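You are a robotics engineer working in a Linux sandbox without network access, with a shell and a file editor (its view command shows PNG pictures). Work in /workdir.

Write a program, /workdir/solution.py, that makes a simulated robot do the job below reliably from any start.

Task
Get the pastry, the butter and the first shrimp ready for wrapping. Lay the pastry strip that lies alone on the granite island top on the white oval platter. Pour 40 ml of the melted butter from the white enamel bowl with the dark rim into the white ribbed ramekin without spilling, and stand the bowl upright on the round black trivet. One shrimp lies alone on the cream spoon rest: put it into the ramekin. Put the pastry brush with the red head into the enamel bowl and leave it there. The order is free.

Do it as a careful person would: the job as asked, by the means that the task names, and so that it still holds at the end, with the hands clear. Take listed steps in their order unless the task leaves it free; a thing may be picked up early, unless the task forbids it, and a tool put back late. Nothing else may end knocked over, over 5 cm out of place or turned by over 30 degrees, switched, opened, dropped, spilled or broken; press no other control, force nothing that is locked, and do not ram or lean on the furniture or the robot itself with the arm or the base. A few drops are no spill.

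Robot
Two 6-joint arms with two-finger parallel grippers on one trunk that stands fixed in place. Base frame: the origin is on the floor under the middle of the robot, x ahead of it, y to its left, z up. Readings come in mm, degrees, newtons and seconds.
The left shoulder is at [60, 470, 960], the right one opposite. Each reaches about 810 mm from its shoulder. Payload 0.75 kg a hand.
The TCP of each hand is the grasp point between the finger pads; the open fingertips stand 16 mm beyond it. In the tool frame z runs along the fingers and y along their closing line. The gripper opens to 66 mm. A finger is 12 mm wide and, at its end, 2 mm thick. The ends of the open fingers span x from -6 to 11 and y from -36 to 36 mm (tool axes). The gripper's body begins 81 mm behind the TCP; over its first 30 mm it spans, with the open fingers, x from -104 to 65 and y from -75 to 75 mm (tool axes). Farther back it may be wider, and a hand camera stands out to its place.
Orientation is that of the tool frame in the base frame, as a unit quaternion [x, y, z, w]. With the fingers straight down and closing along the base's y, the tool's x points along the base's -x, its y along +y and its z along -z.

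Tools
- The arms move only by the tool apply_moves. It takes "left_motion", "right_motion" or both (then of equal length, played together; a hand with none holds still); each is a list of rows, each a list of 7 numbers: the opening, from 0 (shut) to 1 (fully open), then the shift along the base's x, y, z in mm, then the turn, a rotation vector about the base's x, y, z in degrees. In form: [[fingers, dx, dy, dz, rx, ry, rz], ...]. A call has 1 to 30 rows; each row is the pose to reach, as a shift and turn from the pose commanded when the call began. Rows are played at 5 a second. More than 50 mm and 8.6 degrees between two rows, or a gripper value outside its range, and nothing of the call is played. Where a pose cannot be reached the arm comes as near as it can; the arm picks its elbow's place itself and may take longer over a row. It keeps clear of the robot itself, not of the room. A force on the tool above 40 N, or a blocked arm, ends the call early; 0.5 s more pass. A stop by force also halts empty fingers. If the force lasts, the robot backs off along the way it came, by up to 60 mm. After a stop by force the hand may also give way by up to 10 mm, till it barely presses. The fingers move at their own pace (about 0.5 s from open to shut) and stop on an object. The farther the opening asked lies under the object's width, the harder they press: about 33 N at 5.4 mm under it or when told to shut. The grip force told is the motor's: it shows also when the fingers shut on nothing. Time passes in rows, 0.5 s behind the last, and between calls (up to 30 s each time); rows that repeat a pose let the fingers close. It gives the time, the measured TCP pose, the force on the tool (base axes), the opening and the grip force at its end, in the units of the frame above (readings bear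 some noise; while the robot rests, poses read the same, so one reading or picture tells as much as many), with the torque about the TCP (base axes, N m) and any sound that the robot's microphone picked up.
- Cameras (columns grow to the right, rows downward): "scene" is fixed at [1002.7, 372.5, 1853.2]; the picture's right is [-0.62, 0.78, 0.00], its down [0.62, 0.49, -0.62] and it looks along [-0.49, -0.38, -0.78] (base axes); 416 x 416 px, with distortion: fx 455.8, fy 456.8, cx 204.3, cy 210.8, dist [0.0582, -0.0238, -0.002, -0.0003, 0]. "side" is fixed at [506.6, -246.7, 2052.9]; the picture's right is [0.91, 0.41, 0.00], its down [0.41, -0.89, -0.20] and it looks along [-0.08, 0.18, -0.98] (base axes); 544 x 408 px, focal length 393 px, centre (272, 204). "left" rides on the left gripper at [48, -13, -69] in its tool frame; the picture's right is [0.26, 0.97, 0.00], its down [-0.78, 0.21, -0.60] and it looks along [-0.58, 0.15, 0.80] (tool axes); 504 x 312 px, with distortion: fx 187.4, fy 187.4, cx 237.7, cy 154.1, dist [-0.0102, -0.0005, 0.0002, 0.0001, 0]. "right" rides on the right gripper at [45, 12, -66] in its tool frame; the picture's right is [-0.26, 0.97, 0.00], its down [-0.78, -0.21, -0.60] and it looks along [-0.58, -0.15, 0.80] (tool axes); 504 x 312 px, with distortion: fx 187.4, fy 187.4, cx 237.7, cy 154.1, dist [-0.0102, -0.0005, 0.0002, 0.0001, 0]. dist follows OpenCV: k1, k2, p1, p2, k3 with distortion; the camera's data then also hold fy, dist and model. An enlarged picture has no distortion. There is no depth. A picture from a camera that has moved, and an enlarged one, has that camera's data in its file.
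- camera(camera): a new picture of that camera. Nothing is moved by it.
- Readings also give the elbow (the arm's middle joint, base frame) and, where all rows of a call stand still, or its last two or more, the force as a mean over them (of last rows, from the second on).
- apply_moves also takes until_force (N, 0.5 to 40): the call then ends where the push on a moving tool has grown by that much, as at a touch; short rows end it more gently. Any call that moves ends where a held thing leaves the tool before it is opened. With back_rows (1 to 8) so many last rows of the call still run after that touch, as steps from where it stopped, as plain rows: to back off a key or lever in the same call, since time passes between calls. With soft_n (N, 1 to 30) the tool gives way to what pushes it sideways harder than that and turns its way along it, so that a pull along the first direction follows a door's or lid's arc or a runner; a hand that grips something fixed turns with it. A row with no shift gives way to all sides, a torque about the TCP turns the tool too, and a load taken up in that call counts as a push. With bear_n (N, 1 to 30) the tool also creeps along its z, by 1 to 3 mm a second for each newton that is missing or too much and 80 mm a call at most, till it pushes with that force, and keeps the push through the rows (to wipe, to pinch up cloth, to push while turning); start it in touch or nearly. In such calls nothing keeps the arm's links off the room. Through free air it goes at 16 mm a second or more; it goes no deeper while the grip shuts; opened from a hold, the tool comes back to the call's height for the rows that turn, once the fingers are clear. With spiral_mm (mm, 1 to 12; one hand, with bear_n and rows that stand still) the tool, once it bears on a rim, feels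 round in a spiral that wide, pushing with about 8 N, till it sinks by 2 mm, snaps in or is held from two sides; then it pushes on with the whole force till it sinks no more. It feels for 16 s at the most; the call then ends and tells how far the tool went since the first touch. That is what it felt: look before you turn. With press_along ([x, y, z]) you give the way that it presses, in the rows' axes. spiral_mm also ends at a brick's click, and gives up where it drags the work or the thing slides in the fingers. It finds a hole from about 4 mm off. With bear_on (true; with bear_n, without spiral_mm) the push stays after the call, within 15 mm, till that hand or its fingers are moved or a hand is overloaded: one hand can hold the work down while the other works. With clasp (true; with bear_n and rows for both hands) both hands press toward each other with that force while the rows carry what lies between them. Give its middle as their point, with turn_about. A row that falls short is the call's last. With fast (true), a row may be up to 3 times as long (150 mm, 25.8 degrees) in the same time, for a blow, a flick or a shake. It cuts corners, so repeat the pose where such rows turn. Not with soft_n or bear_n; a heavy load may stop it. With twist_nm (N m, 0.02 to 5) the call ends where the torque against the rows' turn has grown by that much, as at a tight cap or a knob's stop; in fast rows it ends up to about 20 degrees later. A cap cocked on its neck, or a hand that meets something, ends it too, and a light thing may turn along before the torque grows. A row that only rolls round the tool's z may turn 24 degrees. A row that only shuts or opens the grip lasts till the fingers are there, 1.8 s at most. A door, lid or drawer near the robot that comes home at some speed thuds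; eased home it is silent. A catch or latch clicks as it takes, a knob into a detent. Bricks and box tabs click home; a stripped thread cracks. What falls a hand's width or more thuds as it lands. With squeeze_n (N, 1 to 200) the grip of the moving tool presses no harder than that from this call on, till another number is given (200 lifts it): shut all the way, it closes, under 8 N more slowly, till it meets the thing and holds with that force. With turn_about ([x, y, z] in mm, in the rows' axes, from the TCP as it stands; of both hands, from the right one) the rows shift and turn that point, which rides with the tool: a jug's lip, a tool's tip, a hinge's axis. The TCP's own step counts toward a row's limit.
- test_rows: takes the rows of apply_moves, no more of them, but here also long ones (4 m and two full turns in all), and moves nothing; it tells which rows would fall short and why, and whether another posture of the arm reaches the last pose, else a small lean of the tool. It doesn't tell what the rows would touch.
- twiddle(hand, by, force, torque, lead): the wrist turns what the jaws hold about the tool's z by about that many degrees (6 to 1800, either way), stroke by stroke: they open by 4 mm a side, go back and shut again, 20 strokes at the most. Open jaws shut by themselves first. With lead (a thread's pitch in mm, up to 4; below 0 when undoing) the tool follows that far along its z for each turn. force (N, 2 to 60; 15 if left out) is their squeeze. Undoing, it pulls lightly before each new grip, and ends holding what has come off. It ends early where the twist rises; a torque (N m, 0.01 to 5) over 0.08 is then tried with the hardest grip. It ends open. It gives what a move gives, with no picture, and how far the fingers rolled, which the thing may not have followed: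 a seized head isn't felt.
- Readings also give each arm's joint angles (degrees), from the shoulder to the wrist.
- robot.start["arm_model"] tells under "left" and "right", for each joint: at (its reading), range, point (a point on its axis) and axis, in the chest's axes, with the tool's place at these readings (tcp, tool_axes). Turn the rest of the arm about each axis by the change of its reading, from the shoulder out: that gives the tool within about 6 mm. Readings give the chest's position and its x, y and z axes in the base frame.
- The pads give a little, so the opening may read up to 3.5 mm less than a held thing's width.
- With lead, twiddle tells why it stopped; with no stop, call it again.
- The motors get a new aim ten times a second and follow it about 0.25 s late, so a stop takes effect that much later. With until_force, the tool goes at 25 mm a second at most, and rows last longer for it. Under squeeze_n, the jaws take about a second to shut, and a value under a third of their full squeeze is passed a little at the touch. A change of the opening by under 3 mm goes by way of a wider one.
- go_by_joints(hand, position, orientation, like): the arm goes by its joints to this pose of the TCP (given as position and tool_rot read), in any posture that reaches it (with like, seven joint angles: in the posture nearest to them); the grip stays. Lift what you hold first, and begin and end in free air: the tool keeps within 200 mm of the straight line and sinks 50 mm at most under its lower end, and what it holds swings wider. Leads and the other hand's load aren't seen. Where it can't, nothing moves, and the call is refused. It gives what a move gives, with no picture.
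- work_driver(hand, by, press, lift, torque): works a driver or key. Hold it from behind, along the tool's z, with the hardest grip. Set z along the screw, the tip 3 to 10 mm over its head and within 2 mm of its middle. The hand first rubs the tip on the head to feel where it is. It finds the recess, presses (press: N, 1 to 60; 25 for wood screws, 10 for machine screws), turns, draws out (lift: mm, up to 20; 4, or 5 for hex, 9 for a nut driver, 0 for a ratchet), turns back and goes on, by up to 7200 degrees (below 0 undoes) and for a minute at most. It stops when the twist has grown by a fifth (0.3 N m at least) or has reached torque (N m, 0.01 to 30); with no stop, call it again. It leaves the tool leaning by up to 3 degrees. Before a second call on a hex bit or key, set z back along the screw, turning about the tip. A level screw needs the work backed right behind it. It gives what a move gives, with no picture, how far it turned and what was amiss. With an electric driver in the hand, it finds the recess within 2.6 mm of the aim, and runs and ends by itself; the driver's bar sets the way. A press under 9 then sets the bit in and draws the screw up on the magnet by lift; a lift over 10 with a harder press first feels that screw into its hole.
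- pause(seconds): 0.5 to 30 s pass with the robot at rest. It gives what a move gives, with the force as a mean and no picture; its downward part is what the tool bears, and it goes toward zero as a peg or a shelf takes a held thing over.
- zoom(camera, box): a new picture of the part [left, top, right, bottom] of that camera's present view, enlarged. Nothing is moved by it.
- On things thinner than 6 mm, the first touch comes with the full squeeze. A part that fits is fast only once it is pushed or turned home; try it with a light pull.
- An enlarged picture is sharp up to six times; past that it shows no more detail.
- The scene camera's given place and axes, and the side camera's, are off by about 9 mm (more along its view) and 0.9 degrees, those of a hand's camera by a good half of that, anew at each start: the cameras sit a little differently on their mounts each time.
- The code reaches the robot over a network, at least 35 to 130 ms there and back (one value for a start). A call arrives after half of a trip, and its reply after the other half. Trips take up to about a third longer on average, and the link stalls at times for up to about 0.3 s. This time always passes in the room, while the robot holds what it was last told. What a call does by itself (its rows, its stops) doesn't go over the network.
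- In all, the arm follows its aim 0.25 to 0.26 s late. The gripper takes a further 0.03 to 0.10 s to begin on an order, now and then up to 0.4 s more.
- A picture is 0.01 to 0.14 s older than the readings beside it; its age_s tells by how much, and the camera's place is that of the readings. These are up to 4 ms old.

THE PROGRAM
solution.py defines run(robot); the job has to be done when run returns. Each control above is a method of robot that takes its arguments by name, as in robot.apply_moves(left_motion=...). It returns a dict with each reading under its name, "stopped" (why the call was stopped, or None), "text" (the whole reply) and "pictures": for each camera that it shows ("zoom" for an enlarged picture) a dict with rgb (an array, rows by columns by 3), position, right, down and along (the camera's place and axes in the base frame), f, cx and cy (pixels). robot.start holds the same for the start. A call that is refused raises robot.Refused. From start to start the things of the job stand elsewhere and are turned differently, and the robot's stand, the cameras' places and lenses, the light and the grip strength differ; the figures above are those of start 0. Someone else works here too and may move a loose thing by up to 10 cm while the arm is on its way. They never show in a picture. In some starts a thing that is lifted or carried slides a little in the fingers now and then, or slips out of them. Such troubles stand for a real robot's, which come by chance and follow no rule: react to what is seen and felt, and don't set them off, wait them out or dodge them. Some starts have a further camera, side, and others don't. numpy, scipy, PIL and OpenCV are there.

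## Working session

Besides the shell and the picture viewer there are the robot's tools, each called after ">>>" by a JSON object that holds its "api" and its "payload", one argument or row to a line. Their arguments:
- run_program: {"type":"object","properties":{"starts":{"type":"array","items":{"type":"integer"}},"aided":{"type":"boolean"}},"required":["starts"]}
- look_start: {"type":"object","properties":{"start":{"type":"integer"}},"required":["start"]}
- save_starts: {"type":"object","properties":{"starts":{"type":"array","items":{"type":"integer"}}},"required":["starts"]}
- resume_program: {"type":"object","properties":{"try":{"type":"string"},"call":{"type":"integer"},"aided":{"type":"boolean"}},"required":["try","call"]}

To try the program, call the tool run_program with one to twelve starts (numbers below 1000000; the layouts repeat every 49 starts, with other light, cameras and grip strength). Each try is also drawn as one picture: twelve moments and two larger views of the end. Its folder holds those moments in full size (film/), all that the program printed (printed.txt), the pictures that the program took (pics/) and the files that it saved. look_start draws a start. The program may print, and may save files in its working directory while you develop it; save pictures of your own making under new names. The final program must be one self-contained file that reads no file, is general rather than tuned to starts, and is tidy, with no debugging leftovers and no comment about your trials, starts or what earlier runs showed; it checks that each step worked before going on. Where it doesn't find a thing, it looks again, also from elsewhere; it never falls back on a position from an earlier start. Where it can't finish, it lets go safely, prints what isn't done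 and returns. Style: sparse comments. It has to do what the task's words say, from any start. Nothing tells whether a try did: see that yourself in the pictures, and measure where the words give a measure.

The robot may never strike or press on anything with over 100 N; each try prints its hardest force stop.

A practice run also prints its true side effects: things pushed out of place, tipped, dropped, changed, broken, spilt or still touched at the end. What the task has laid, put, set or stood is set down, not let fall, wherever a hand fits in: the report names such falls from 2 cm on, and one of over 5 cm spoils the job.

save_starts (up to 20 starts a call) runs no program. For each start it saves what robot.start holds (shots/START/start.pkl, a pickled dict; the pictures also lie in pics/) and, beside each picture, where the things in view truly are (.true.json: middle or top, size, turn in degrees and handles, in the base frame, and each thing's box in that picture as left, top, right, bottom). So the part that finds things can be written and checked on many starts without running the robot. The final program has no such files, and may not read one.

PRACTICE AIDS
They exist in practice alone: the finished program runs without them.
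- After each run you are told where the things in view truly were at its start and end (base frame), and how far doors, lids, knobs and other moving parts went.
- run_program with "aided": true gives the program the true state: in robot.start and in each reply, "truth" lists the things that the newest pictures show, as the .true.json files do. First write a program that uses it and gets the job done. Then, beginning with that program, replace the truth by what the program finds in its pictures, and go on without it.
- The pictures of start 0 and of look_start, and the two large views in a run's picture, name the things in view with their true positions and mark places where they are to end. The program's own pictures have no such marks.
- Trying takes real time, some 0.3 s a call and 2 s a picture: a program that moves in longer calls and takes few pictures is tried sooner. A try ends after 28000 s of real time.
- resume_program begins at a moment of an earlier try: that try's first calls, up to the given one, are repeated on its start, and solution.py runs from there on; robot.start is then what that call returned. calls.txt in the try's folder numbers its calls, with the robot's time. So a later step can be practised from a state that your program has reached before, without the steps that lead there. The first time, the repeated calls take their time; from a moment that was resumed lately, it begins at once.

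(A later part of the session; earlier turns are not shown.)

```bash
cd /workdir && cat src/d_view.py src/e_sight.py
```

```text
# ---------------------------------------------------------------- pictures

class View:
    """A picture with its camera; T is the camera's pose (right, down, along)."""

    def __init__(self, picture, name):
        self.name, self.rgb = name, np.ascontiguousarray(picture["rgb"])
        u, _, vt = np.linalg.svd(np.array([picture[k] for k in ("right", "down", "along")], float).T)
        self.told = pose(picture["position"], u @ vt)
        self.T = self.told
        self.f = np.array([picture["f"], picture.get("fy", picture["f"])], float)
        self.centre = np.array([picture["cx"], picture["cy"]], float) - 0.5
        self.dist = np.array(picture.get("dist", np.zeros(5)), float)
        self.size = np.array(self.rgb.shape[1::-1])
        self.q, self.hidden, self.colours = None, np.zeros(self.rgb.shape[:2], np.uint8), None

    @property
    def eye(self):
        return self.T[:3, 3]

    def rays(self, points):
        d = (points - self.eye) @ self.T[:3, :3]
        return d[..., :2] / np.maximum(d[..., 2:], 1e-3)

    def project(self, points):
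        n = np.clip(self.rays(points), -3, 3)
        x, y = n[..., 0], n[..., 1]
        k1, k2, p1, p2, k3 = self.dist
        r = np.minimum(x * x + y * y, 3)
        return self.centre + self.f * np.stack([x * k + 2 * p1 * x * y + p2 * (r + 2 * x * x),
                                                y * k + 2 * p2 * x * y + p1 * (r + 2 * y * y)], -1)

    def sample(self, points, image=None):
        """The picture's values at a grid of points, and which of them it shows."""
        u = self.project(points).astype(np.float32)
        inside = ((u > 1) & (u < self.size - 2)).all(-1)
        inside &= cv2.remap(self.hidden, u[..., 0], u[..., 1], cv2.INTER_NEAREST) == 0
        return cv2.remap(self.rgb if image is None else image, u[..., 0], u[..., 1], cv2.INTER_LINEAR), inside

    def pixel_size(self, points):
        return ((points - self.eye) @ self.T[:3, 2]) / self.f[0]

    def coarseness(self, points):
        """The length on a level surface that one pixel covers."""
        d = self.eye - points
        return self.pixel_size(points) * np.linalg.norm(d, axis=-1) / np.maximum(d[..., 2], 1)

    def mask_hull(self, points):
        points = points[self.pixel_size(points) * self.f[0] > 6]
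        if len(points):
            hull = cv2.convexHull(self.project(points).astype(np.int32))
            cv2.fillConvexPoly(self.hidden, hull, 1)
            cv2.polylines(self.hidden, [hull], True, 1, int(np.clip(3 / self.pixel_size(points).mean(), 1, 40)))

    def cover(self, name, T):
        """Marks the pixels that a thing covers."""
        for skin in SHAPES[name].skins:
            self.mask_hull(carry(T, skin))

    def apart_from(self, places):
        view = copy.copy(self)
        view.hidden = self.hidden.copy()
        for name, T in places.items():
            view.cover(name, T)
        return view

    def hide(self, hand, T, width):
        """Marks the pixels that an arm covers."""
        for finger in finger_points(width):
            self.mask_hull(carry(T, finger))
        if hand != self.name:
            centres, radii = arm_balls(hand, T)
            centres, radii = np.r_[centres, link_points(centres[-1], SHOULDER[hand], 8)], np.r_[radii, [55] * 8]
            for u, size, radius in zip(self.project(centres), self.pixel_size(centres), radii):
                if size * self.f[0] > 2 * radius:
                    cv2.circle(self.hidden, (int(u[0]), int(u[1])), int((radius + 5) / size), 1, -1)

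    def tints(self, points):
        """Lightness, red over green and green over blue, as logarithms, at a grid of points."""
        if self.colours is None:
            size = (self.eye[2] - TOP) / self.f[0]
            r, g, b = np.log(blur(self.rgb, np.clip(0.4 / size, 0.4, 3)) + 4).transpose(2, 0, 1)
            self.colours = np.dstack([(r + g + b) / 3, r - g, g - b])
        return self.sample(points, self.colours)


def on_plane(T, rays, z=TOP):
    d = np.c_[rays, np.ones(len(rays))] @ T[:3, :3].T
    return T[:3, 3] + d * ((z - T[2, 3]) / d[:, 2])[:, None]


class Grid:
    """A level raster: rows run along x, columns along y."""

    def __init__(self, low, high, step):
        self.low, self.step = np.array(low[:2], float), step
        self.xy = np.stack(np.meshgrid(np.arange(low[0], high[0], step), np.arange(low[1], high[1], step),
                                       indexing="ij"), -1)
        self.shape = self.xy.shape[:2]

    def at(self, z):
        return np.dstack([self.xy, np.full(self.shape, z)])

    def place(self, cells, z=TOP):
        xy = self.low + self.step * np.asarray(cells, float)
        return np.concatenate([xy, np.full(xy.shape[:-1] + (1,), z)], -1)

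    def mosaic(self, views, z=TOP):
        image, shown = np.zeros(self.shape + (3,), np.uint8), np.zeros(self.shape, bool)
        points = self.at(z)
        for view in views:
            part, inside = view.sample(points)
            image[inside] = part[inside]
            shown |= inside
        return image, shown


def blur(image, sigma):
    return cv2.GaussianBlur(np.asarray(image, np.float32), (0, 0), sigma)


def disc(radius):
    return cv2.getStructuringElement(cv2.MORPH_ELLIPSE, (2 * int(radius) + 1,) * 2)


# ---------------------------------------------------------------- calibration on the granite's pattern

ISLAND = Grid((200, -750), (860, 620), 1.5)


def speckle(image, shown):
    grey, weight = np.log(image.mean(2) + 12) * shown, shown.astype(np.float32)
    fine, coarse = (blur(grey, s) / np.maximum(blur(weight, s), 1e-3) for s in (1, 5))
    return (fine - coarse) * weight


def peak_offset(a, b, c):
    return (a - c) / (2 * (a - 2 * b + c) - 1e-9)


def match_patches(a, shown_a, b, shown_b, reach, spacing, tolerance, half=11):
    """Pairs of places on the top that show the same patch of stone in two rasters."""
    whole = cv2.erode(shown_a.astype(np.uint8), np.ones((2 * half + 1,) * 2, np.uint8), borderValue=0)
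    pairs = []
    for i, j in np.argwhere((whole & shown_b)[::spacing, ::spacing]) * spacing:
        patch = a[i - half:i + half + 1, j - half:j + half + 1]
        weak, strong = np.linalg.eigvalsh(np.cov(np.reshape(np.gradient(patch), (2, -1))))
        if patch.std() < 0.03 or weak < 0.15 * strong:
            continue
        i0, j0 = max(0, i - half - reach), max(0, j - half - reach)
        fit = cv2.matchTemplate(b[i0:i + half + reach + 1, j0:j + half + reach + 1], patch, cv2.TM_CCOEFF_NORMED)
        y, x = np.unravel_index(fit.argmax(), fit.shape)
        if fit[y, x] > 0.6 and 0 < y < fit.shape[0] - 1 and 0 < x < fit.shape[1] - 1:
            pairs.append([[i, j], [i0 + half + y + peak_offset(*fit[y - 1:y + 2, x]),
                                   j0 + half + x + peak_offset(*fit[y, x - 1:x + 2])]])
    if len(pairs) < 15:
        return None
    here, there = ISLAND.place(pairs).transpose(1, 0, 2)
    mask = cv2.findHomography(here[:, :2], there[:, :2], cv2.RANSAC, tolerance, maxIters=4000)[1]
    if mask is None or mask.sum() < 15:
        return None
    return here[mask.ravel() > 0], there[mask.ravel() > 0]


def tie(views, chart, reference, rough):
    """Rays of one camera and of the reference camera that meet on the top."""
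    view = views[0]
    for reach, spacing, tolerance in [(50, 14, 4.0), (5, 12, 1.5)] if rough else [(5, 12, 1.0)]:
        image, shown = ISLAND.mosaic(views)
        points = ISLAND.at(TOP)
        slant = np.linalg.norm(points - view.eye, axis=-1) / (view.eye[2] - TOP)
        shown &= view.pixel_size(points) * slant < 4.5
        pairs = match_patches(speckle(image, shown), shown, *chart, reach, spacing, tolerance)
        if pairs is None:
            return None
        rays, start = view.rays(pairs[0]), view.T

        def misfit(x):
            return np.r_[(on_plane(start @ nudge(x), rays) - pairs[1])[:, :2].ravel(), x / 20]

        moved = start @ nudge(least_squares(misfit, np.zeros(6), loss="soft_l1").x)
        for each in views:
            each.T = moved
    keep = np.linspace(0, len(rays) - 1, min(len(rays), 50 if view.q is not None else 200)).astype(int)
    return view, rays[keep], reference.rays(pairs[1])[keep]


class Calibration:
    """The joints' zero errors and the errors of every camera's mount."""

    def __init__(self, fixed):
        self.mount = {name: np.zeros(6) for name in (*fixed, *HANDS)}
        self.zero = {hand: np.zeros(6) for hand in HANDS}

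    def correction(self, hand, q):
        """Turns a pose as read at the joint angles q into the true one."""
        return forward(hand, q + self.zero[hand]) @ np.linalg.inv(forward(hand, q))

    def camera_pose(self, view):
        T = view.told @ nudge(self.mount[view.name])
        return T if view.q is None else self.correction(view.name, view.q) @ T

    def fit(self, fixed, shots):
        """fixed: the tiles of each fixed camera; shots: pictures of the hands' cameras."""
        names = sorted(fixed, key=lambda name: -unit(fixed[name][0].eye - MIDDLE)[2])
        tiles = fixed[names[0]]
        others = [fixed[name] for name in names[1:]] + [[shot] for shot in shots]
        arrays = list(self.mount.values()) + list(self.zero.values())
        spread = np.concatenate([[7, 7, 7, .6, .6, .6]] * len(fixed) + [[4, 4, 4, .35, .35, .35]] * 2
                                + [[.7, .4, .5, 2.5, 2, 2.5]] * 2)

        def assign(x):
            for array, values in zip(arrays, x.reshape(-1, 6)):
                array[:] = values

        def misfit(x):
            assign(x)
            reference, parts = self.camera_pose(tiles[0]), [x / spread]
            for view, rays, known in ties:
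                T, spots = self.camera_pose(view), on_plane(reference, known)
                d = (spots - T[:3, 3]) @ T[:3, :3]
                parts.append(((d[:, :2] / d[:, 2:] - rays) / (0.0005 if view.q is None else 0.004)).ravel())
            return np.concatenate(parts)

        for rough in (True, False):
            image, shown = ISLAND.mosaic(tiles)
            chart = speckle(image, shown), shown
            ties = [t for t in (tie(views, chart, tiles[0], rough) for views in others) if t]
            assign(least_squares(misfit, np.concatenate(arrays), loss="soft_l1", f_scale=2, x_scale=spread).x)
            for view in itertools.chain(tiles, *others):
                view.T = self.camera_pose(view)
        return {hand: sum(t[0].name == hand for t in ties) for hand in HANDS}


# ---------------------------------------------------------------- finding things by their outlines

LIGHTER, DARKER = np.array([8.0, 0, 0]), np.array([-4.0, 0, 0])
REDDER, GREYER = np.array([0, 4.0, -1.5]), np.array([0, -12.0, -16])
BLACKER, WOODIER, CREAMIER = np.array([-1.0, -4, -4]), np.array([0, 4.0, 6]), np.array([0, -26.0, 20])
SLIDES, TURNS, TILTS = [50, 50, 0, 0, 0, 0], [50, 50, 0, 0, 0, 20], [12, 12, 12, 8, 8, 0]


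def edges(line, colour):
    """Rows of point, direction and colour for a line that has more of that colour on its left."""
    return np.c_[line, unit(np.gradient(np.asarray(line, float), axis=0)), np.tile(colour, (len(line), 1))]


def band(spine, half_width, colour):
    """The two long edges of a band that has more of that colour than its surroundings."""
    side = unit(np.cross(np.gradient(spine, axis=0), UP)) * np.reshape(half_width, (-1, 1))
    return np.r_[edges(spine + side, colour), edges((spine - side)[::-1], colour)]


def patches(more, less, colour):
    """Rows of two points, the first of which has more of that colour."""
    return np.c_[more, less, np.tile(colour, (len(more), 1))]


def resampled(line, count):
    line = np.asarray(line, float)
    run = np.r_[0, np.cumsum(np.linalg.norm(np.diff(line, axis=0), axis=1))]
    return np.stack([np.interp(np.linspace(0, run[-1], count), run, c) for c in line.T], -1)


class Outline:
    """How a thing looks in its own frame, the turns to try and how freely it can shift and turn."""

    def __init__(self, lines, areas=(), turns=(0,), freedom=SLIDES):
        self.points, self.tangents, self.colours = np.split(np.concatenate(lines), 3, axis=1)
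        self.normals = unit(np.cross(self.tangents, UP))
        pairs = np.concatenate([np.c_[self.points - 2.2 * self.normals, self.points + 2.2 * self.normals, self.colours],
                                *areas])
        self.pairs, self.contrasts = pairs[:, :6].reshape(-1, 2, 3), pairs[:, 6:]
        self.turns, self.freedom = turns, freedom
        self.radius = np.linalg.norm(self.pairs[..., :2], axis=-1).max()

    def candidates(self, views, ground, reach, count=4, step=2.0):
        """The poses on the plane ground, within reach of its origin, that suit the pictures best."""
        margin = int(self.radius / step) + 2
        grid = Grid(-np.array(reach) - margin * step, np.array(reach) + margin * step, step)
        rows, columns = np.array(grid.shape) - 2 * margin
        heights = self.pairs[..., 2].mean(1)
        layers, which = np.unique(np.c_[np.round((heights - heights[0]) / 4) * 4 + heights[0], self.contrasts],
                                  axis=0, return_inverse=True)
        totals, seen = np.zeros((len(self.turns), rows, columns), np.float32), np.ones((rows, columns))
        offsets = np.round(self.pairs @ np.swapaxes(spin(2, self.turns), 1, 2)[:, None] / step).astype(int) + margin
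        for group in cameras(views):
            for k, (z, *colour) in enumerate(layers):
                tints = tint_map(group, carry(ground, grid.at(z)))
                image = (tints @ colour).astype(np.float32)
                if np.isnan(image).all():
                    break
                seen += blur(np.isfinite(image), margin / 2)[margin:-margin, margin:-margin] / len(layers)
                for total, pairs in zip(totals, offsets[:, which.ravel() == k]):
                    for (i, j, _), (m, n, _) in pairs:
                        rise = image[i:i + rows, j:j + columns] - image[m:m + rows, n:n + columns]
                        total += np.clip(cv2.patchNaNs(rise, 0), -1, 1)
        best = totals.max(0) / np.sqrt(seen)
        for _ in range(count):
            i, j = np.unravel_index(best.argmax(), best.shape)
            yield ground @ pose(grid.place([i + margin, j + margin], 0), spin(2, self.turns[totals[:, i, j].argmax()]))
            cv2.circle(best, (int(j), int(i)), 8, 0, -1)

    def nearest_edges(self, view, T, reach):
        """Which edges the picture shows near their expected place, and the planes of sight through them."""
        points, normals = carry(T, self.points), self.normals @ T[:3, :3].T
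        shifts, t = np.arange(-reach - 5, reach + 5.1, 0.5), np.arange(-5, 5.1, 0.5)
        tints, shown = view.tints(points[:, None] + shifts[:, None] * normals[:, None])
        kernel = -t * np.exp(-(t / np.clip(0.6 * view.pixel_size(points).mean(), 1, 2)) ** 2 / 2)
        rise = cv2.filter2D((tints * self.colours[:, None]).sum(-1), -1, kernel[None] / kernel[t < 0].sum())
        k = (rise * np.exp(-(shifts / reach) ** 2))[:, 10:-10].argmax(1) + 10
        a, b, c = (rise[range(len(k)), k + d] for d in (-1, 0, 1))
        found = points + normals * (shifts[k] + np.clip(peak_offset(a, b, c), -1, 1) / 2)[:, None]
        across, size = unit(np.cross(self.tangents @ T[:3, :3].T, found - view.eye)), view.pixel_size(found)
        good = shown.all(1) & (b > 0.4) & (size < 3.5 * abs((across * normals).sum(1)))
        across /= np.hypot(0.5, 0.5 * size)[:, None] * (1.5 if view.q is None else 1)
        return np.flatnonzero(good), across[good], (across * found).sum(1)[good]

    def refine(self, views, start, freedom=None, reaches=(5, 3, 2)):
        """Fits the pose to the edges that the pictures show."""
        freedom, T, x = np.array(freedom or self.freedom), start, np.zeros(6)

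        def misfit(x):
            return np.r_[(planes * carry(start @ nudge(x * freedom), self.points[index])).sum(1) - offsets, x]

        for reach in reaches:
            index, planes, offsets = map(np.concatenate, zip(*(self.nearest_edges(view, T, reach) for view in views)))
            x = least_squares(misfit, x, loss="cauchy", f_scale=1.5, max_nfev=15).x
            T = start @ nudge(x * freedom)
        return T

    def support(self, views, T):
        """The share of the outline that the pictures bear out, less what they contradict; and the share in sight."""
        points, total, count = carry(T, self.pairs), 0, 0
        for view in views:
            tints, shown = view.tints(points)
            weight = shown.all(1) * np.clip(4 - view.coarseness(points[:, 0]), 0, 2)
            total += weight * np.clip(((tints[:, 0] - tints[:, 1]) * self.contrasts).sum(1), -1, 1)
            count += weight
        return (total / np.maximum(count, 1e-3)).mean(), np.mean(count > 0)

    def find(self, views, ground, reach):
        """The likeliest poses, each with its support and the share of it that is in sight."""
        poses = [self.refine(views, T) for T in self.candidates(views, ground, reach)]
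        return sorted(((T, *self.support(views, T)) for T in poses), key=lambda found: -found[1])


def tint_map(views, points):
    """The tints at a grid of points, from the pictures of one camera; NaN where they show nothing clearly."""
    image = np.full(points.shape, np.nan, np.float32)
    for view in views:
        tints, shown = view.tints(points)
        shown &= view.coarseness(points) < 3.5
        image[shown] = tints[shown]
    return image


def brush_outline():
    def line(a, b, count):
        return np.linspace([*a, 7], [*b, 7], count)

    head = line((52, 0), (96, 0), 8)
    lines = [band(line((48, 0), (99, 0), 8), 18.5, REDDER), edges(line((103, -14), (103, 14), 6), REDDER),
             edges(line((44, 10), (44, -10), 8), REDDER), edges(line((-104, 5), (-104, -5), 3), WOODIER),
             band(line((-95, 0), (20, 0), 14), np.interp(range(14), [7, 13], [9.5, 11.5]), WOODIER)]
    return Outline(lines, [patches(head, head + [0, y, 0], REDDER / 2) for y in (-26, 26)], range(0, 360, 3), TURNS)


def rest_outline():
    rim, inner, outer = (carry(DISH_SEAT, ring(r, -0.5, 48)[3:-2]) for r in (DISH_RADIUS, 41, 56))
    handle = carry(DISH_SEAT, np.linspace([54, 0, 0], [80, 0, 0], 8))
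    return Outline([edges(rim, LIGHTER), band(handle, 13, LIGHTER)], [patches(inner[::2], outer[::2], CREAMIER)],
                   range(-30, 31, 6), TURNS)


def shrimp_outline():
    side = unit(np.cross(np.gradient(SHRIMP, axis=0), UP))
    cap = SHRIMP[0] + heading(np.linspace(130, 230, 5)) * [8, 11, 0]
    return Outline([band(SHRIMP, SHRIMP_WIDTH / 2, GREYER), edges(cap, GREYER)],
                   [patches(SHRIMP, SHRIMP + s * (SHRIMP_WIDTH[:, None] / 2 + 4) * side, GREYER) for s in (-1, 1)],
                   range(0, 360, 8), TURNS)


SHRIMP = resampled(np.c_[[-23, -14, -4, 5, 11, 13, 12, 8, 3], [-14.5, -14, -12, -8, 0, 9, 18, 27, 32], [0] * 9], 14)
SHRIMP_WIDTH = np.interp(range(14), [0, 2, 5, 11, 13], [21, 24, 22, 17, 11])
OUTLINES = {
    "bowl": Outline([edges(ring(77, 76, 48), -DARKER), edges(ring(81.5, 75, 48), DARKER)]),
    "ramekin": Outline([edges(ring(40.5, 46.5, 36), -LIGHTER), edges(ring(45, 46, 36), LIGHTER)],
                       [patches(ring(30, 46.5, 18), ring(58, 46.5, 18), GREYER / 2)]),
    "trivet": Outline([edges(ring(TRIVET_RADIUS, 14), BLACKER)], [patches(ring(86, 17, 36), ring(99, 17, 36), BLACKER)]),
    "platter": Outline([edges(ring(PLATTER_LENGTH, 27) * [1, PLATTER_OVAL, 1], LIGHTER)], (), range(0, 180, 6), TURNS),
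    "rest": rest_outline(),
    "brush": brush_outline(),
    "shrimp": shrimp_outline(),
}
SHRIMP_MIDDLE = np.array([-8.0, 6, 0])  # of the smallest circle round it


# ---------------------------------------------------------------- finding things by their colour

def cameras(views):
    """The pictures, grouped by the place that they were taken from."""
    return [list(group) for _, group in itertools.groupby(views, lambda view: tuple(view.eye))]


def largest_patch(mask, gap_cells):
    mask = cv2.morphologyEx(mask.astype(np.uint8), cv2.MORPH_OPEN, disc(2))
    count, labels, sizes, _ = cv2.connectedComponentsWithStats(cv2.dilate(mask, disc(gap_cells)))
    return (mask > 0) & (labels == 1 + sizes[1:, cv2.CC_STAT_AREA].argmax()) if count > 1 else mask > 0


def pastry_in(views, points, stone):
    """Which of a grid of points some picture shows as pastry, and which it shows at all."""
    pastry, shown = np.zeros((2, *points.shape[:2]), bool)
    for group in cameras(views):
        _, red, green = np.moveaxis(tint_map(group, points) - stone[group[0].name], -1, 0)
        yellow = blur(np.nan_to_num(green - 1.3 * red), 1)
        pastry |= (yellow > 0.055) & (green > 0) & (green < 0.25) & (red < 0.05)
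        shown |= np.isfinite(red)
    return pastry, shown


def long_axis(points):
    return np.append(np.linalg.eigh(np.cov(points[:, :2].T))[1][:, 1], 0)


def strip_ends(points, inset):
    """Poses on the strip that far from each of its ends, with x running along it."""
    run = points @ long_axis(points)
    for end in points[[run.argmin(), run.argmax()]]:
        near = part = points[np.linalg.norm(points - end, axis=1) < 100]
        for _ in range(3):
            axis = long_axis(part)
            axis *= np.sign(axis @ (part.mean(0) - end))
            depth = near @ axis - np.percentile(near @ axis, 1)
            part = near[depth < 75]
        yield pose(near[abs(depth - inset) < 10].mean(0), spin(2, bearing(axis)))


def find_board(view, stone):
    """The cutting board, by the corner at which it comes nearest to the robot's right."""
    grid = Grid((500, -700), (1000, 500), 4.0)
    tints, shown = view.tints(grid.at(TOP + BOARD_HEIGHT))
    wood = largest_patch(shown & (blur(tints[..., 2] - stone[2], 1) > 0.2), 0)
    if wood.sum() * grid.step ** 2 > 30000:
        return pose(np.percentile(grid.at(TOP)[wood], 0.5, axis=0))


def butter_volume(view, ramekin):
    """Millilitres in the ramekin, from the height at which its far wall turns yellow."""
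    T = OUTLINES["ramekin"].refine([view], ramekin, [2, 2, 0.5, 0, 0, 0])
    z = np.arange(38, 5, -0.1)
    wall = (RAMEKIN_BORE - 1) * heading(bearing(T[:3, 3] - view.eye) + np.arange(-60, 61, 2.0))
    yellow = np.median(view.tints(carry(T, wall + z[:, None, None] * UP))[0] @ [-0.2, -1.3, 1], axis=1)
    wet = yellow - np.median(yellow[:50]) > 0.16
    return max(ML_PER_MM * (z[wet.argmax()] - DRY_LEVEL), 0) if wet.any() else 0.0


ML_PER_MM, DRY_LEVEL = np.pi * RAMEKIN_BORE ** 2 / 1000, 9.0
```

```bash
cd /workdir && cat src/f_rig.py
```

```text
# ---------------------------------------------------------------- motion

FULL_OPENING = 66.0
PARK = np.array([-20.0, -15, 90, 0, 100, 0])
SAFE = TOP + 125  # the hands travel above this height
SLACK = np.array([0.09, 0.13, 0.13, 0.25, 0.2, 0.3])  # a joint does not turn back for less


class Rig:
    """The robot with its two arms and its cameras."""

    def __init__(self, robot):
        self.robot, self.reply = robot, robot.start
        self.first = {name: View(picture, name) for name, picture in robot.start["pictures"].items()}
        self.fixed = [name for name in self.first if name not in HANDS]
        self.calibration = Calibration(self.fixed)
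        self.arms = {hand: Arm(self, hand) for hand in HANDS}

    def wait(self, seconds):
        self.reply = self.robot.pause(seconds=seconds)

    def play(self, aims, **options):
        """Plays one row for each set of commanded joint angles."""
        count = max(len(q) for q in aims.values())
        for first in range(0, count, 30):
            motions, index = {}, np.arange(first, min(first + 30, count))
            for arm, q in aims.items():
                q = np.asarray(q)[np.minimum(index, len(q) - 1)]
                T, T0 = forward(arm.hand, q), arm.commanded
                motions[arm.hand + "_motion"] = np.c_[np.full(len(T), arm.opening), T[:, :3, 3] - T0[:3, 3],
                                                      turn_between(T0[:3, :3], T[:, :3, :3])].tolist()
                arm.aim, arm.commanded = q[-1], T[-1]
            self.reply = self.robot.apply_moves(**motions, **options)
            reason = self.reply["stopped"]
            if reason:
                for arm in aims:
                    arm.jump(arm.q + arm.lag(arm.q).mean(0))
                raise Failed(reason)

    def placed(self, view):
        """Gives a view its true pose and marks what the arms hide in it."""
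        view.q = self.arms[view.name].q if view.name in HANDS else None
        view.T, view.hidden = self.calibration.camera_pose(view), np.zeros_like(view.hidden)
        for arm in self.arms.values():
            view.hide(arm.hand, arm.tool, arm.width)
            if arm.load in SHAPES:
                view.cover(arm.load, arm.tool @ arm.held)
        return view

    def snap(self, name, box=None):
        if box is None:
            return self.placed(View(self.robot.camera(camera=name)["pictures"][name], name))
        return self.placed(View(self.robot.zoom(camera=name, box=[int(v) for v in box])["pictures"]["zoom"], name))

    def look(self, name, point, radius):
        """An enlarged picture of the surroundings of a point, if that camera sees some of them."""
        view = copy.copy(self.first[name])
        if name in HANDS:
            view.told = self.arms[name].told @ self.arms[name].mount
        u, size = self.placed(view).project(point), view.pixel_size(point)
        around = point + np.array([ring(share * radius, 0, 12) for share in (0.3, 0.7)])
        if size * view.f[0] < 60 or view.sample(around)[1].mean() < 0.2:
            return None
        half = max(radius / size, 20)
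        return self.snap(name, [*np.maximum(u - half, 0), *np.minimum(u + half, view.size)])

    def views(self, point, radius):
        return [view for view in (self.look(name, point, radius) for name in self.first) if view]

    def tiles(self, name):
        """Enlarged pictures of a fixed camera that together cover the arms' part of the top."""
        view = self.first[name]
        u = view.project(Grid((250, -660), (781, 521), 20).at(TOP).reshape(-1, 3))
        u = u[((u > 0) & (u < view.size)).all(1)]
        zoom = np.clip(view.pixel_size(MIDDLE) / 1.3, 1, 6)
        counts = np.ceil(np.ptp(u, axis=0) / view.size * zoom).astype(int)
        size = np.ptp(u, axis=0) / counts
        corners = [u.min(0) + size * cell for cell in np.ndindex(*counts)]
        return [self.snap(name, [*np.maximum(low - 2, 0), *np.minimum(low + size + 2, view.size)])
                for low in corners if ((u >= low) & (u <= low + size)).all(1).sum() >= 15]


class Arm:
    """One arm. Its soft joints trail their aim, by an amount that depends on the way they turn."""

    def __init__(self, rig, hand):
        self.rig, self.hand = rig, hand
        self.opening, self.squeeze = 1.0, 200
        self.load, self.held = None, None  # the name of what it holds, and its pose in the tool frame
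        self.aim, self.commanded = self.q, self.told
        self.mount = np.linalg.inv(self.told) @ rig.first[hand].told
        self.way, self.bias = np.zeros(6, int), np.zeros((2, 6))

    @property
    def other(self):
        return self.rig.arms[HANDS[self.hand == "left"]]

    @property
    def q(self):
        return np.delete(self.rig.reply[self.hand + "_joint angles"], 2) * MIRROR[self.hand]

    @property
    def told(self):
        reply = self.rig.reply
        return pose(reply[self.hand + "_position"], Rotation.from_quat(reply[self.hand + "_tool_rot"]).as_matrix())

    @property
    def tool(self):
        return self.rig.calibration.correction(self.hand, self.q) @ self.told

    @property
    def width(self):
        return self.rig.reply[self.hand + "_gripper_width"]

    def joints(self, T):
        return inverse(self.hand, T) - self.rig.calibration.zero[self.hand]

    def poses(self, q):
        return forward(self.hand, q + self.rig.calibration.zero[self.hand])

    def lag(self, q):
        """Aim less reading, for joints that turn down (first row) and up (second row)."""
        reach = np.hypot(*(skeleton(self.hand, q)[1] - SHOULDER[self.hand])[:2])
        return self.bias + [[-0.15, 0.3 - 0.0061 * reach, -0.9, -0.3, -0.45, -0.3], [0.15, -0.55, 0.1, 0.3, 0.1, 0.3]]

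    def jump(self, q):
        T = forward(self.hand, q)
        self.rig.reply = self.rig.robot.go_by_joints(
            hand=self.hand, position=T[:3, 3].tolist(), orientation=Rotation.from_matrix(T[:3, :3]).as_quat().tolist(),
            like=np.insert(q * MIRROR[self.hand], 2, 0).tolist())
        self.aim, self.commanded = np.array(q, float), T

    def between(self, q0, q1, step=45.0):
        """Rows along the straight line in joint space, none longer than step."""
        for count in itertools.count(1):
            q = np.linspace(q0, q1, count + 1)
            T = forward(self.hand, q)
            if (np.linalg.norm(np.diff(T[:, :3, 3], axis=0), axis=1).max() < step and
                    np.linalg.norm(turn_between(T[:-1, :3, :3], T[1:, :3, :3]), axis=1).max() < min(8.2, step / 3)):
                return q[1:]

    def aims(self, path, hold):
        """The aims that make the readings follow a path of joint angles."""
        at, aims = self.q, [self.aim]
        for q in path:
            moves = abs(q - at) > np.where((q > at) == self.way, 0.06, SLACK)
            way = np.where(moves, q > at, self.way).astype(int)
            lag = self.lag(q)[way, range(6)]
            if (way != self.way)[:3].any() and abs(q - at).max() < 4:
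                aims.extend(self.between(aims[-1], np.where(moves, at + lag, aims[-1])))
            aims.extend(self.between(aims[-1], np.where(moves, q + lag, aims[-1])))
            at, self.way = np.where(moves, q, at), way
        return np.array(aims[1:] + aims[-1:] * hold)

    def follow(self, path, hold=2):
        """Plays a path of joint angles and learns from the lag at its end."""
        aims = self.aims(path, hold)
        moved = abs(aims - self.aim).max(0) > 0
        self.rig.play({self: aims}, squeeze_n=self.squeeze)
        error = self.aim - self.q - self.lag(self.q)[self.way, range(6)]
        self.bias[self.way, range(6)] += 0.7 * np.clip(error, -1.5, 1.5) * moved

    def settle(self, T, tolerance=1.3):
        for _ in range(3):
            if gap(self.tool, T) > tolerance:
                self.follow([self.joints(T)], hold=1)

    def trace(self, poses, rows=10):
        """Follows a list of tool poses, taking readings every few rows."""
        path = self.joints(np.asarray(poses))
        for part in np.array_split(path, -(-len(path) // rows)):
            self.follow(part)

    def glide(self, T, step=8.0):
        """A straight move of the tool."""
        angle = np.linalg.norm(turn_between(self.tool[:3, :3], T[:3, :3]))
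        count = int(max(np.linalg.norm(T[:3, 3] - self.tool[:3, 3]), 3 * angle) / step) + 1
        self.trace(blend(self.tool, T, np.arange(1, count + 1) / count))

    def move(self, q, step=35.0):
        self.follow(self.between(self.q, q, step))

    def lift(self, height, step=12.0):
        self.move(raised(self.hand, self.q, height), step)

    def lower(self, z):
        """Lets the shoulder down till the TCP is at height z or the hand meets something; gives the height reached."""
        self.follow([raised(self.hand, self.q, -4.0)], hold=1)
        heights, sent = [self.tool[2, 3]], []
        while heights[-1] > z + 0.6:
            sent.append(np.clip((heights[-1] - z) / 3, min(heights[-1] - z + 0.2, 3), 5))
            self.rig.play({self: [raised(self.hand, self.aim, -sent[-1])] * 2}, squeeze_n=self.squeeze)
            heights.append(self.tool[2, 3])
            if any(sum(sent[-n:]) - (heights[-n - 1] - heights[-1]) > 3.3 for n in (1, 2, 3)[:len(sent)]):
                break
        return heights[-1]

    def lowest(self, q):
        """The height of the lowest part of the hand or its load."""
        points = [BODY[self.hand], [(0, y, 16, 10) for y in (-33, 33)]]
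        if self.load in SHAPES:
            points.append(np.pad(carry(self.held, SHAPES[self.load].skin), ((0, 0), (0, 1))))
        points = np.concatenate(points)
        return (carry(self.poses(q), points[:, :3])[..., 2] - points[:, 3]).min(-1)

    def rise(self):
        if self.lowest(self.q) < SAFE - 10:
            self.lift(SAFE - self.lowest(self.q), 20)

    def travel(self, goal):
        """Goes to the joint angles goal high over the things, after the other arm has made way."""
        self.rise()
        path = self.between(self.q, goal, 35)
        path = raised(self.hand, path, np.maximum(SAFE - self.lowest(path), 0))
        if not self.other.load and self.other.gap_to(self.poses(np.r_[path, [goal]])).min() < 25:
            self.other.park()
        self.follow(path)
        if abs(path[-1] - goal).max() > 0.5:
            self.move(goal, 25)

    def park(self):
        self.rise()
        path = self.between(self.q, PARK * MIRROR[self.hand], 40)
        self.follow(raised(self.hand, path, np.maximum(SAFE - self.lowest(path), 0)))

    def gap_to(self, T, own=None):
        """The distance of the other arm, at each of the tool poses T, from this one (or from its poses own)."""
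        own = self.tool[None] if own is None else own
        mine, theirs = (np.concatenate([arm_balls(hand, P)[0][:, ::2], P[:, None, :3, 3]], 1)
                        for hand, P in ((self.hand, own), (self.other.hand, T)))
        return cKDTree(mine.reshape(-1, 3)).query(theirs)[0].min(1) - 75

    def set_fingers(self, width, squeeze=200):
        self.opening, self.squeeze = width / FULL_OPENING, squeeze
        self.rig.play({self: [self.aim] * 3}, squeeze_n=squeeze)


def gap(T0, T1):
    """How far two poses lie apart; a degree counts as 1.5 mm."""
    return np.hypot(np.linalg.norm(T0[:3, 3] - T1[:3, 3]), 1.5 * np.linalg.norm(turn_between(T0[:3, :3], T1[:3, :3])))
```

```bash
cd /workdir && cat src/g_plan.py
```

```text
# ---------------------------------------------------------------- planning

Plan = collections.namedtuple("Plan", "score hand pose place", defaults=(None, None, None))
NO_PLAN = Plan(-np.inf)
OPENING = {"strip": 56.0, "bowl": 44.0, "ramekin": 30.0, "shrimp": 30.0, "brush": 44.0}
HOVER = 5.0  # flat things are planned with the fingertips this far over the ground, which is then felt for


def combinations(*values):
    return [a.ravel() for a in np.meshgrid(*values, indexing="ij")]


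def best(plans, purpose=None):
    plan = max([NO_PLAN, *plans], key=lambda plan: plan.score)
    if purpose and plan.pose is None and plan.place is None:
        raise Failed(f"there is no room or reach to {purpose}")
    return plan


def comfort(hand, T):
    """0 for poses far from the joints' limits and from a stretched elbow, down to minus infinity out of reach."""
    q = inverse(hand, T)
    slack = np.minimum(3 * joint_room(q), q[..., 2] - 25)
    return np.where(slack > 4, 2 * np.log(np.clip(slack, 4, 30) / 30), -np.inf)


def spare(hand, T, width, places):
    """By how much the arm keeps farther from things than it needs to."""
    centres, radii = arm_balls(hand, T)
    least = np.minimum((centres[..., 2] - radii).min(-1) - TOP, clearance(centres, places, radii)) - 6
    free = least > -2
    fingers = carry(T[free], np.concatenate(finger_points(width)))
    least[free] = np.min([least[free], clearance(fingers, without(places, "rest")) - 4,
                          3 * clearance(fingers, only(places, "rest")) - 3], 0)
    return least


def safety(hand, T, width, places, heights=(0, 14, 45)):
    """0 for poses that the arm comes down to with room to spare, down to minus infinity if it would touch."""
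    room = np.full(len(T), 12.0)
    for height in heights:
        free = room > -2
        room[free] = np.minimum(room[free], spare(hand, above(hand, T[free], height), width, places))
    return np.where(room > -2, np.interp(room, [-2, 0, 4, 12], [-8.5, -3, -0.5, 0]), -np.inf)


def ranked(hand, T, merit, width, places, count=1):
    """The indices and scores of the best tool poses, best first."""
    bound = merit + comfort(hand, T)
    order, score = np.argsort(-bound)[:np.isfinite(bound).sum()], np.full(len(T), -np.inf)
    for first in range(0, len(order), 300):
        part = order[first:first + 300]
        score[part] = bound[part] + safety(hand, T[part], width, places)
        if (score > bound[part[-1]] - 0.5).sum() >= count:
            break
    top = np.argsort(-score)[:min(count, np.isfinite(score).sum())]
    return zip(top, score[top])


def choose(hand, T, merit, width, places):
    return best(Plan(score, hand, T[i]) for i, score in ranked(hand, T, merit, width, places))


def plan_put(hand, held, spots, merit, width, places):
    """The best of the poses spots for a thing that has the pose held in the tool frame."""
    T = spots @ np.linalg.inv(held)
    return best(Plan(score, hand, T[i], spots[i]) for i, score in ranked(hand, T, merit, width, places))


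def pinches(skews, banks):
    """Tool poses with the fingertips' middle at the origin that close across x, with their skew and bank."""
    skew, bank, lean, flip = combinations(skews, banks, np.arange(-75.0, 76, 3), [0.0, 180])
    return pose(np.zeros(3), spin(2, skew) @ spin(0, bank) @ attitude(0, lean, flip)) @ pose([-2.5, 0, -16]), skew, bank


def flat_pinches(point, along, places):
    """Pinches across a flat thing, with the fingertips just over what it lies on, and their merits."""
    grips, skew, _ = pinches([-10.0, 0, 10], [0.0])
    T = pose([*point[:2], ground(point, places) + HOVER], spin(2, along)) @ grips
    T[:, 2, 3] += 6.5 * abs(T[:, 2, 0])
    return T, -(skew / 10) ** 2 - 3 * (1 + T[:, 2, 2])


def rim_grips(radius, height, flare, slant, side):
    """Tool poses in a vessel's frame that pinch its wall at bearing 0, slanting along the wall."""
    return pose([radius, 0, height], spin(1, flare) @ spin(0, slant) @ spin(1, 180) @ spin(2, side))


def around(place, step):
    yaw = np.arange(0.0, 360, step)
    return place @ pose(np.zeros(3), spin(2, yaw))


def plan_viewpoint(arm, point, places, distances, elevation, azimuth=None, others=None):
    """A pose from which a hand's camera sees a point, clear of the other arm (at the poses others)."""
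    wanted = elevation, distances[0]
    around_it, elevation, roll, aside, distance = combinations(
        np.arange(0.0, 360, 15), wanted[0] + np.arange(-30, 13, 6.0), np.arange(0.0, 360, 30), [12.0, 22], distances)
    sight = attitude(around_it + 180, 90 - elevation, roll)
    R = sight @ spin(1, aside)
    T = pose(point - distance[:, None] * sight[:, :, 2] - R @ arm.mount[:3, 3], R)
    merit = -abs(elevation - wanted[0]) / 8 - (aside - 12) / 10 - 3 * np.log(distance / wanted[1])
    merit += comfort(arm.hand, T) - abs(arm.joints(T) - arm.q).max(1) / 120
    if azimuth is not None:
        merit -= (wrap(around_it - azimuth) / 25) ** 2 + abs(elevation - wanted[0]) / 4
    order = np.argsort(-merit)[:np.isfinite(merit).sum()]
    for first in range(0, len(order), 100):
        part = order[first:first + 100]
        free = (spare(arm.hand, T[part], FULL_OPENING, places) > 20) & (arm.other.gap_to(T[part], others) > 40)
        if free.any():
            return Plan(merit[part[free][0]], arm.hand, T[part[free][0]])
    return NO_PLAN


# the pastry strip

STRIP_LENGTH, STRIP_HOLD, STRIP_PULL = 212.0, 30.0, 45.0


def plan_strip_grasp(points, places):
    """A pinch near one of the strip's ends; its place has x running along the strip."""
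    plans = []
    for spot, hand in itertools.product(strip_ends(points, STRIP_HOLD), HANDS):
        T, merit = flat_pinches(spot[:3, 3], bearing(spot[:3, 0]), places)
        merit += comfort(hand, shifted(T, 15 * UP - STRIP_PULL * spot[:3, 0]))
        for i, score in ranked(hand, T, merit, OPENING["strip"], places):
            drape = plan_drape(hand, np.linalg.inv(T[i]) @ spot, places)
            plans.append(Plan(score + drape.score, hand, T[i], spot))
    return best(plans, "take the pastry")


def within_reach(hand, T):
    """The pose T, pitched and leant away from the shoulder as little as the arm's reach allows."""
    pitch, lean = combinations(np.arange(-40.0, 41, 8), np.arange(0.0, 46, 5))
    sideways = unit(np.cross(T[:3, 3] - SHOULDER[hand], UP))
    options = pose(T[:3, 3], turn(lean[:, None] * sideways) @ T[:3, :3] @ spin(1, pitch))
    score = comfort(hand, options) - (pitch / 40) ** 2 - (lean / 30) ** 2
    return Plan(score.max(), hand, options[score.argmax()])


def plan_drape(hand, held, places):
    """The poses at which the hanging strip first touches the platter (place) and is let go (pose)."""
    plans, hanging = [], STRIP_LENGTH - STRIP_HOLD
    for way in around(places["platter"] @ pose([0, 0, PLATTER_FLOOR]), 180):
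        pitch, yaw = combinations(np.arange(-30.0, 31, 6), [-8.0, 0, 8])
        spots = way @ pose(np.zeros(3), spin(2, yaw)) @ pose([STRIP_HOLD - STRIP_LENGTH / 2, 0, 0], spin(1, pitch))
        spots[:, 2, 3] += 3
        end = plan_put(hand, held, spots, -abs(pitch) / 20 - abs(yaw) / 8, 30, places)
        if end is not NO_PLAN:
            start = within_reach(hand, shifted(end.pose, hanging * (way[:3, 0] + UP)))
            plans.append(Plan(end.score + start.score, hand, end.pose, start.pose))
    return best(plans)


# the bowl

CARRY_HEIGHT = TOP + 61  # of the carried bowl's lowest point


def bowl_pose(rim_centre, yaw, way, tilt):
    """The bowl at carrying height, tipped toward the bearing way."""
    R = spin(2, way) @ spin(1, tilt) @ spin(2, yaw - way)
    p = rim_centre - BOWL_HEIGHT * R[..., 2]
    p[..., 2] = CARRY_HEIGHT - (R[..., 2, :] @ SHAPES["bowl"].skin.T).min(-1)
    return pose(p, R)


def pouring(ramekin, yaw, way, tilt):
    """The bowl tipped with its lip just short of the ramekin's middle."""
    back = 16 + BOWL_RIM * np.cos(np.radians(tilt))
    return bowl_pose(ramekin[:3, 3] - back[..., None] * heading(way), yaw, way, tilt)


def plan_pour(hand, held, places):
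    """The score, the bowl's yaw and the bearing to pour toward, facing the other hand's camera."""
    way, offset = combinations(np.arange(-60.0, 61, 10), np.arange(90.0, 151, 15))
    score = -(way / 30) ** 2 - ((offset - 120) / 30) ** 2
    side = 1 if hand == "right" else -1
    way = side * (150 + way)
    for tilt in (25, 45, 62):
        bowls = pouring(places["ramekin"], way + side * offset, way, np.full(len(way), tilt))
        T = bowls @ np.linalg.inv(held)
        score += (comfort(hand, T) + safety(hand, T, 6, without(places, "bowl"), [0])) / 2
        score[clearance(carry(bowls, SHAPES["bowl"].skin), without(places, "bowl")) < 8] = -np.inf
    i = score.argmax()
    return score[i], way[i] + side * offset[i], way[i]


def plan_bowl_stand(hand, held, yaw, places):
    spots = around(places["trivet"] @ pose([0, 0, TRIVET_HEIGHT]), 10)
    merit = -abs(wrap(bearing(spots[:, :3, 0]) - yaw)) / 60
    return plan_put(hand, held, spots, merit, OPENING["bowl"], without(places, "bowl"))


def plan_bowl_grasp(places):
    """A pinch of the bowl's wall from which it can be poured and then stood on the trivet."""
    plans, bowls = [], around(places["bowl"], 5)
    for hand, slant, side in itertools.product(HANDS, (40, 25, 10), (-90, 90)):
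        grip = rim_grips(73.4, 60.4, BOWL_FLARE, slant * (1 if hand == "right" else -1), side)
        score, yaw, _ = plan_pour(hand, np.linalg.inv(grip), places)
        score += plan_bowl_stand(hand, np.linalg.inv(grip), yaw, places).score - (40 - slant) / 20
        merit = score - abs(wrap(bearing(bowls[:, :3, 0]) - yaw)) / 60
        plans.append(plan_put(hand, np.linalg.inv(grip), bowls, merit, OPENING["bowl"], places))
    return best(plans, "take the bowl")


# the shrimp and the ramekin

def shrimp_grasps(places):
    """The best pinches across the shrimp's body, were the ramekin not there; place is where the pinch turns it."""
    grips, skew, bank = pinches(np.arange(-32, 33, 8.0), np.arange(-24, 25, 8.0))
    i, depth = combinations(range(1, 12), [4.0, 2.0, 0.0])
    spots = places["shrimp"] @ pose(SHRIMP[i] - depth[:, None] * UP, spin(2, bearing(np.gradient(SHRIMP, axis=0))[i]))
    T = (spots[:, None] @ grips).reshape(-1, 4, 4)
    merit = -((skew / 21) ** 2 + (bank / 21) ** 2 + (0.15 * (4 - depth) ** 2 + 0.07 * (i - 5.5) ** 2)[:, None]).ravel()
    plans = []
    for hand in HANDS:
        for k, _ in ranked(hand, T, merit, OPENING["shrimp"], without(places, "shrimp", "ramekin"), 200):
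            spot, turned = spots[k // len(grips)], pose(np.zeros(3), spin(2, skew[k % len(grips)]))
            plans.append(Plan(merit[k], hand, T[k], spot @ turned @ np.linalg.inv(spot) @ places["shrimp"]))
    return plans


def plan_shrimp_grasp(grasps, places):
    plans = []
    for hand, group in itertools.groupby(grasps, lambda plan: plan.hand):
        merit, _, T, turned = map(np.array, zip(*group))
        plans += [Plan(score, hand, T[i], turned[i])
                  for i, score in ranked(hand, T, merit, OPENING["shrimp"], without(places, "shrimp"))]
    return best(plans)


def plan_shrimp_put(hand, held, places):
    yaw, roll, pitch, drop = combinations(np.arange(0.0, 360, 15), *[np.arange(-36.0, 37, 12)] * 2, np.arange(0, 31, 6))
    R = spin(2, yaw) @ spin(0, roll) @ spin(1, pitch)
    body = SHRIMP @ np.swapaxes(R, 1, 2)
    p = places["ramekin"][:3, 3] - R @ SHRIMP_MIDDLE
    p[:, 2] = places["ramekin"][2, 3] + RAMEKIN_FLOOR + 8 + drop - body[..., 2].min(1)
    fall = drop + body[..., 2].mean(1) - body[..., 2].min(1)
    return plan_put(hand, held, pose(p, R), -(fall / 12) ** 2, 24, without(places, "shrimp"))


def plan_ramekin_move(target, places):
    """A pinch of the ramekin's rim with which it can be set down at the target."""
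    slant, side, depth = combinations(np.arange(-52.0, 53, 4), [-90.0, 90], [4.0, 1, -2])
    grips = rim_grips(42, RAMEKIN_HEIGHT, 0, slant, side)
    grips[:, :3, 3] += grips[:, :3, 2] * [0, 9, 0] - depth[:, None] * UP
    T = (around(places["ramekin"], 10)[:, None] @ grips).reshape(-1, 4, 4)
    there, plans = shifted(T, target - places["ramekin"][:3, 3]), []
    for hand in HANDS:
        merit = -np.tile(abs(slant) / 40 + (4 - depth) / 4, 36)
        merit = merit + comfort(hand, there)
        free = np.isfinite(merit)
        merit[free] += safety(hand, there[free], OPENING["ramekin"], without(places, "ramekin", "shrimp"), [0])
        plans.append(choose(hand, T, merit, OPENING["ramekin"], places)._replace(place=places["ramekin"]))
    return best(plans)


def plan_room_for_shrimp(grasps, places):
    """Where the ramekin had best stand while the shrimp is taken."""
    home, options = places["ramekin"][:3, 3], [(plan_shrimp_grasp(grasps, places).score, 0, 0)]
    for distance, way in zip(*combinations([25, 38, 60, 80, 100, 125], np.arange(0, 360, 15))):
        path = pose(home + np.linspace(15, distance, 5)[:, None] * heading(way))
        if clearance(carry(path, SHAPES["ramekin"].skin), without(places, "ramekin")).min() > 6:
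            score = plan_shrimp_grasp(grasps, {**places, "ramekin": path[-1]}).score
            options.append((score - distance / 100 - 0.7 * (distance > 40), distance, way))
    plans = []
    for score, distance, way in sorted(options, reverse=True)[:8]:
        target = home + distance * heading(way)
        plans.append(Plan(score + (plan_ramekin_move(target, places).score / 2 if distance else 0), place=target))
    return best(plans, "take the shrimp").place


# the brush

def plan_brush_put(hand, held, places):
    """The head on the bowl's floor, the handle over its rim."""
    spots = around(places["bowl"], 10) @ pose([30, 0, 6], spin(1, 34)) @ pose([-BRUSH_LENGTH, 0, 0])
    return plan_put(hand, held, spots, 0, 34, without(places, "brush"))


def plan_brush_grasp(places):
    plans, brush = [], places["brush"]
    for hand, along in itertools.product(HANDS, (-58, -74)):
        T, merit = flat_pinches(brush[:3, 3] + along * brush[:3, 0], bearing(brush[:3, 0]), places)
        for i, score in ranked(hand, T, merit - abs(along + 58) / 20, OPENING["brush"], without(places, "brush"), 15):
            score += plan_brush_put(hand, np.linalg.inv(shifted(T[i], -HOVER * UP)) @ brush, places).score
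            plans.append(Plan(score, hand, T[i], brush))
    return best(plans, "take the brush")
```

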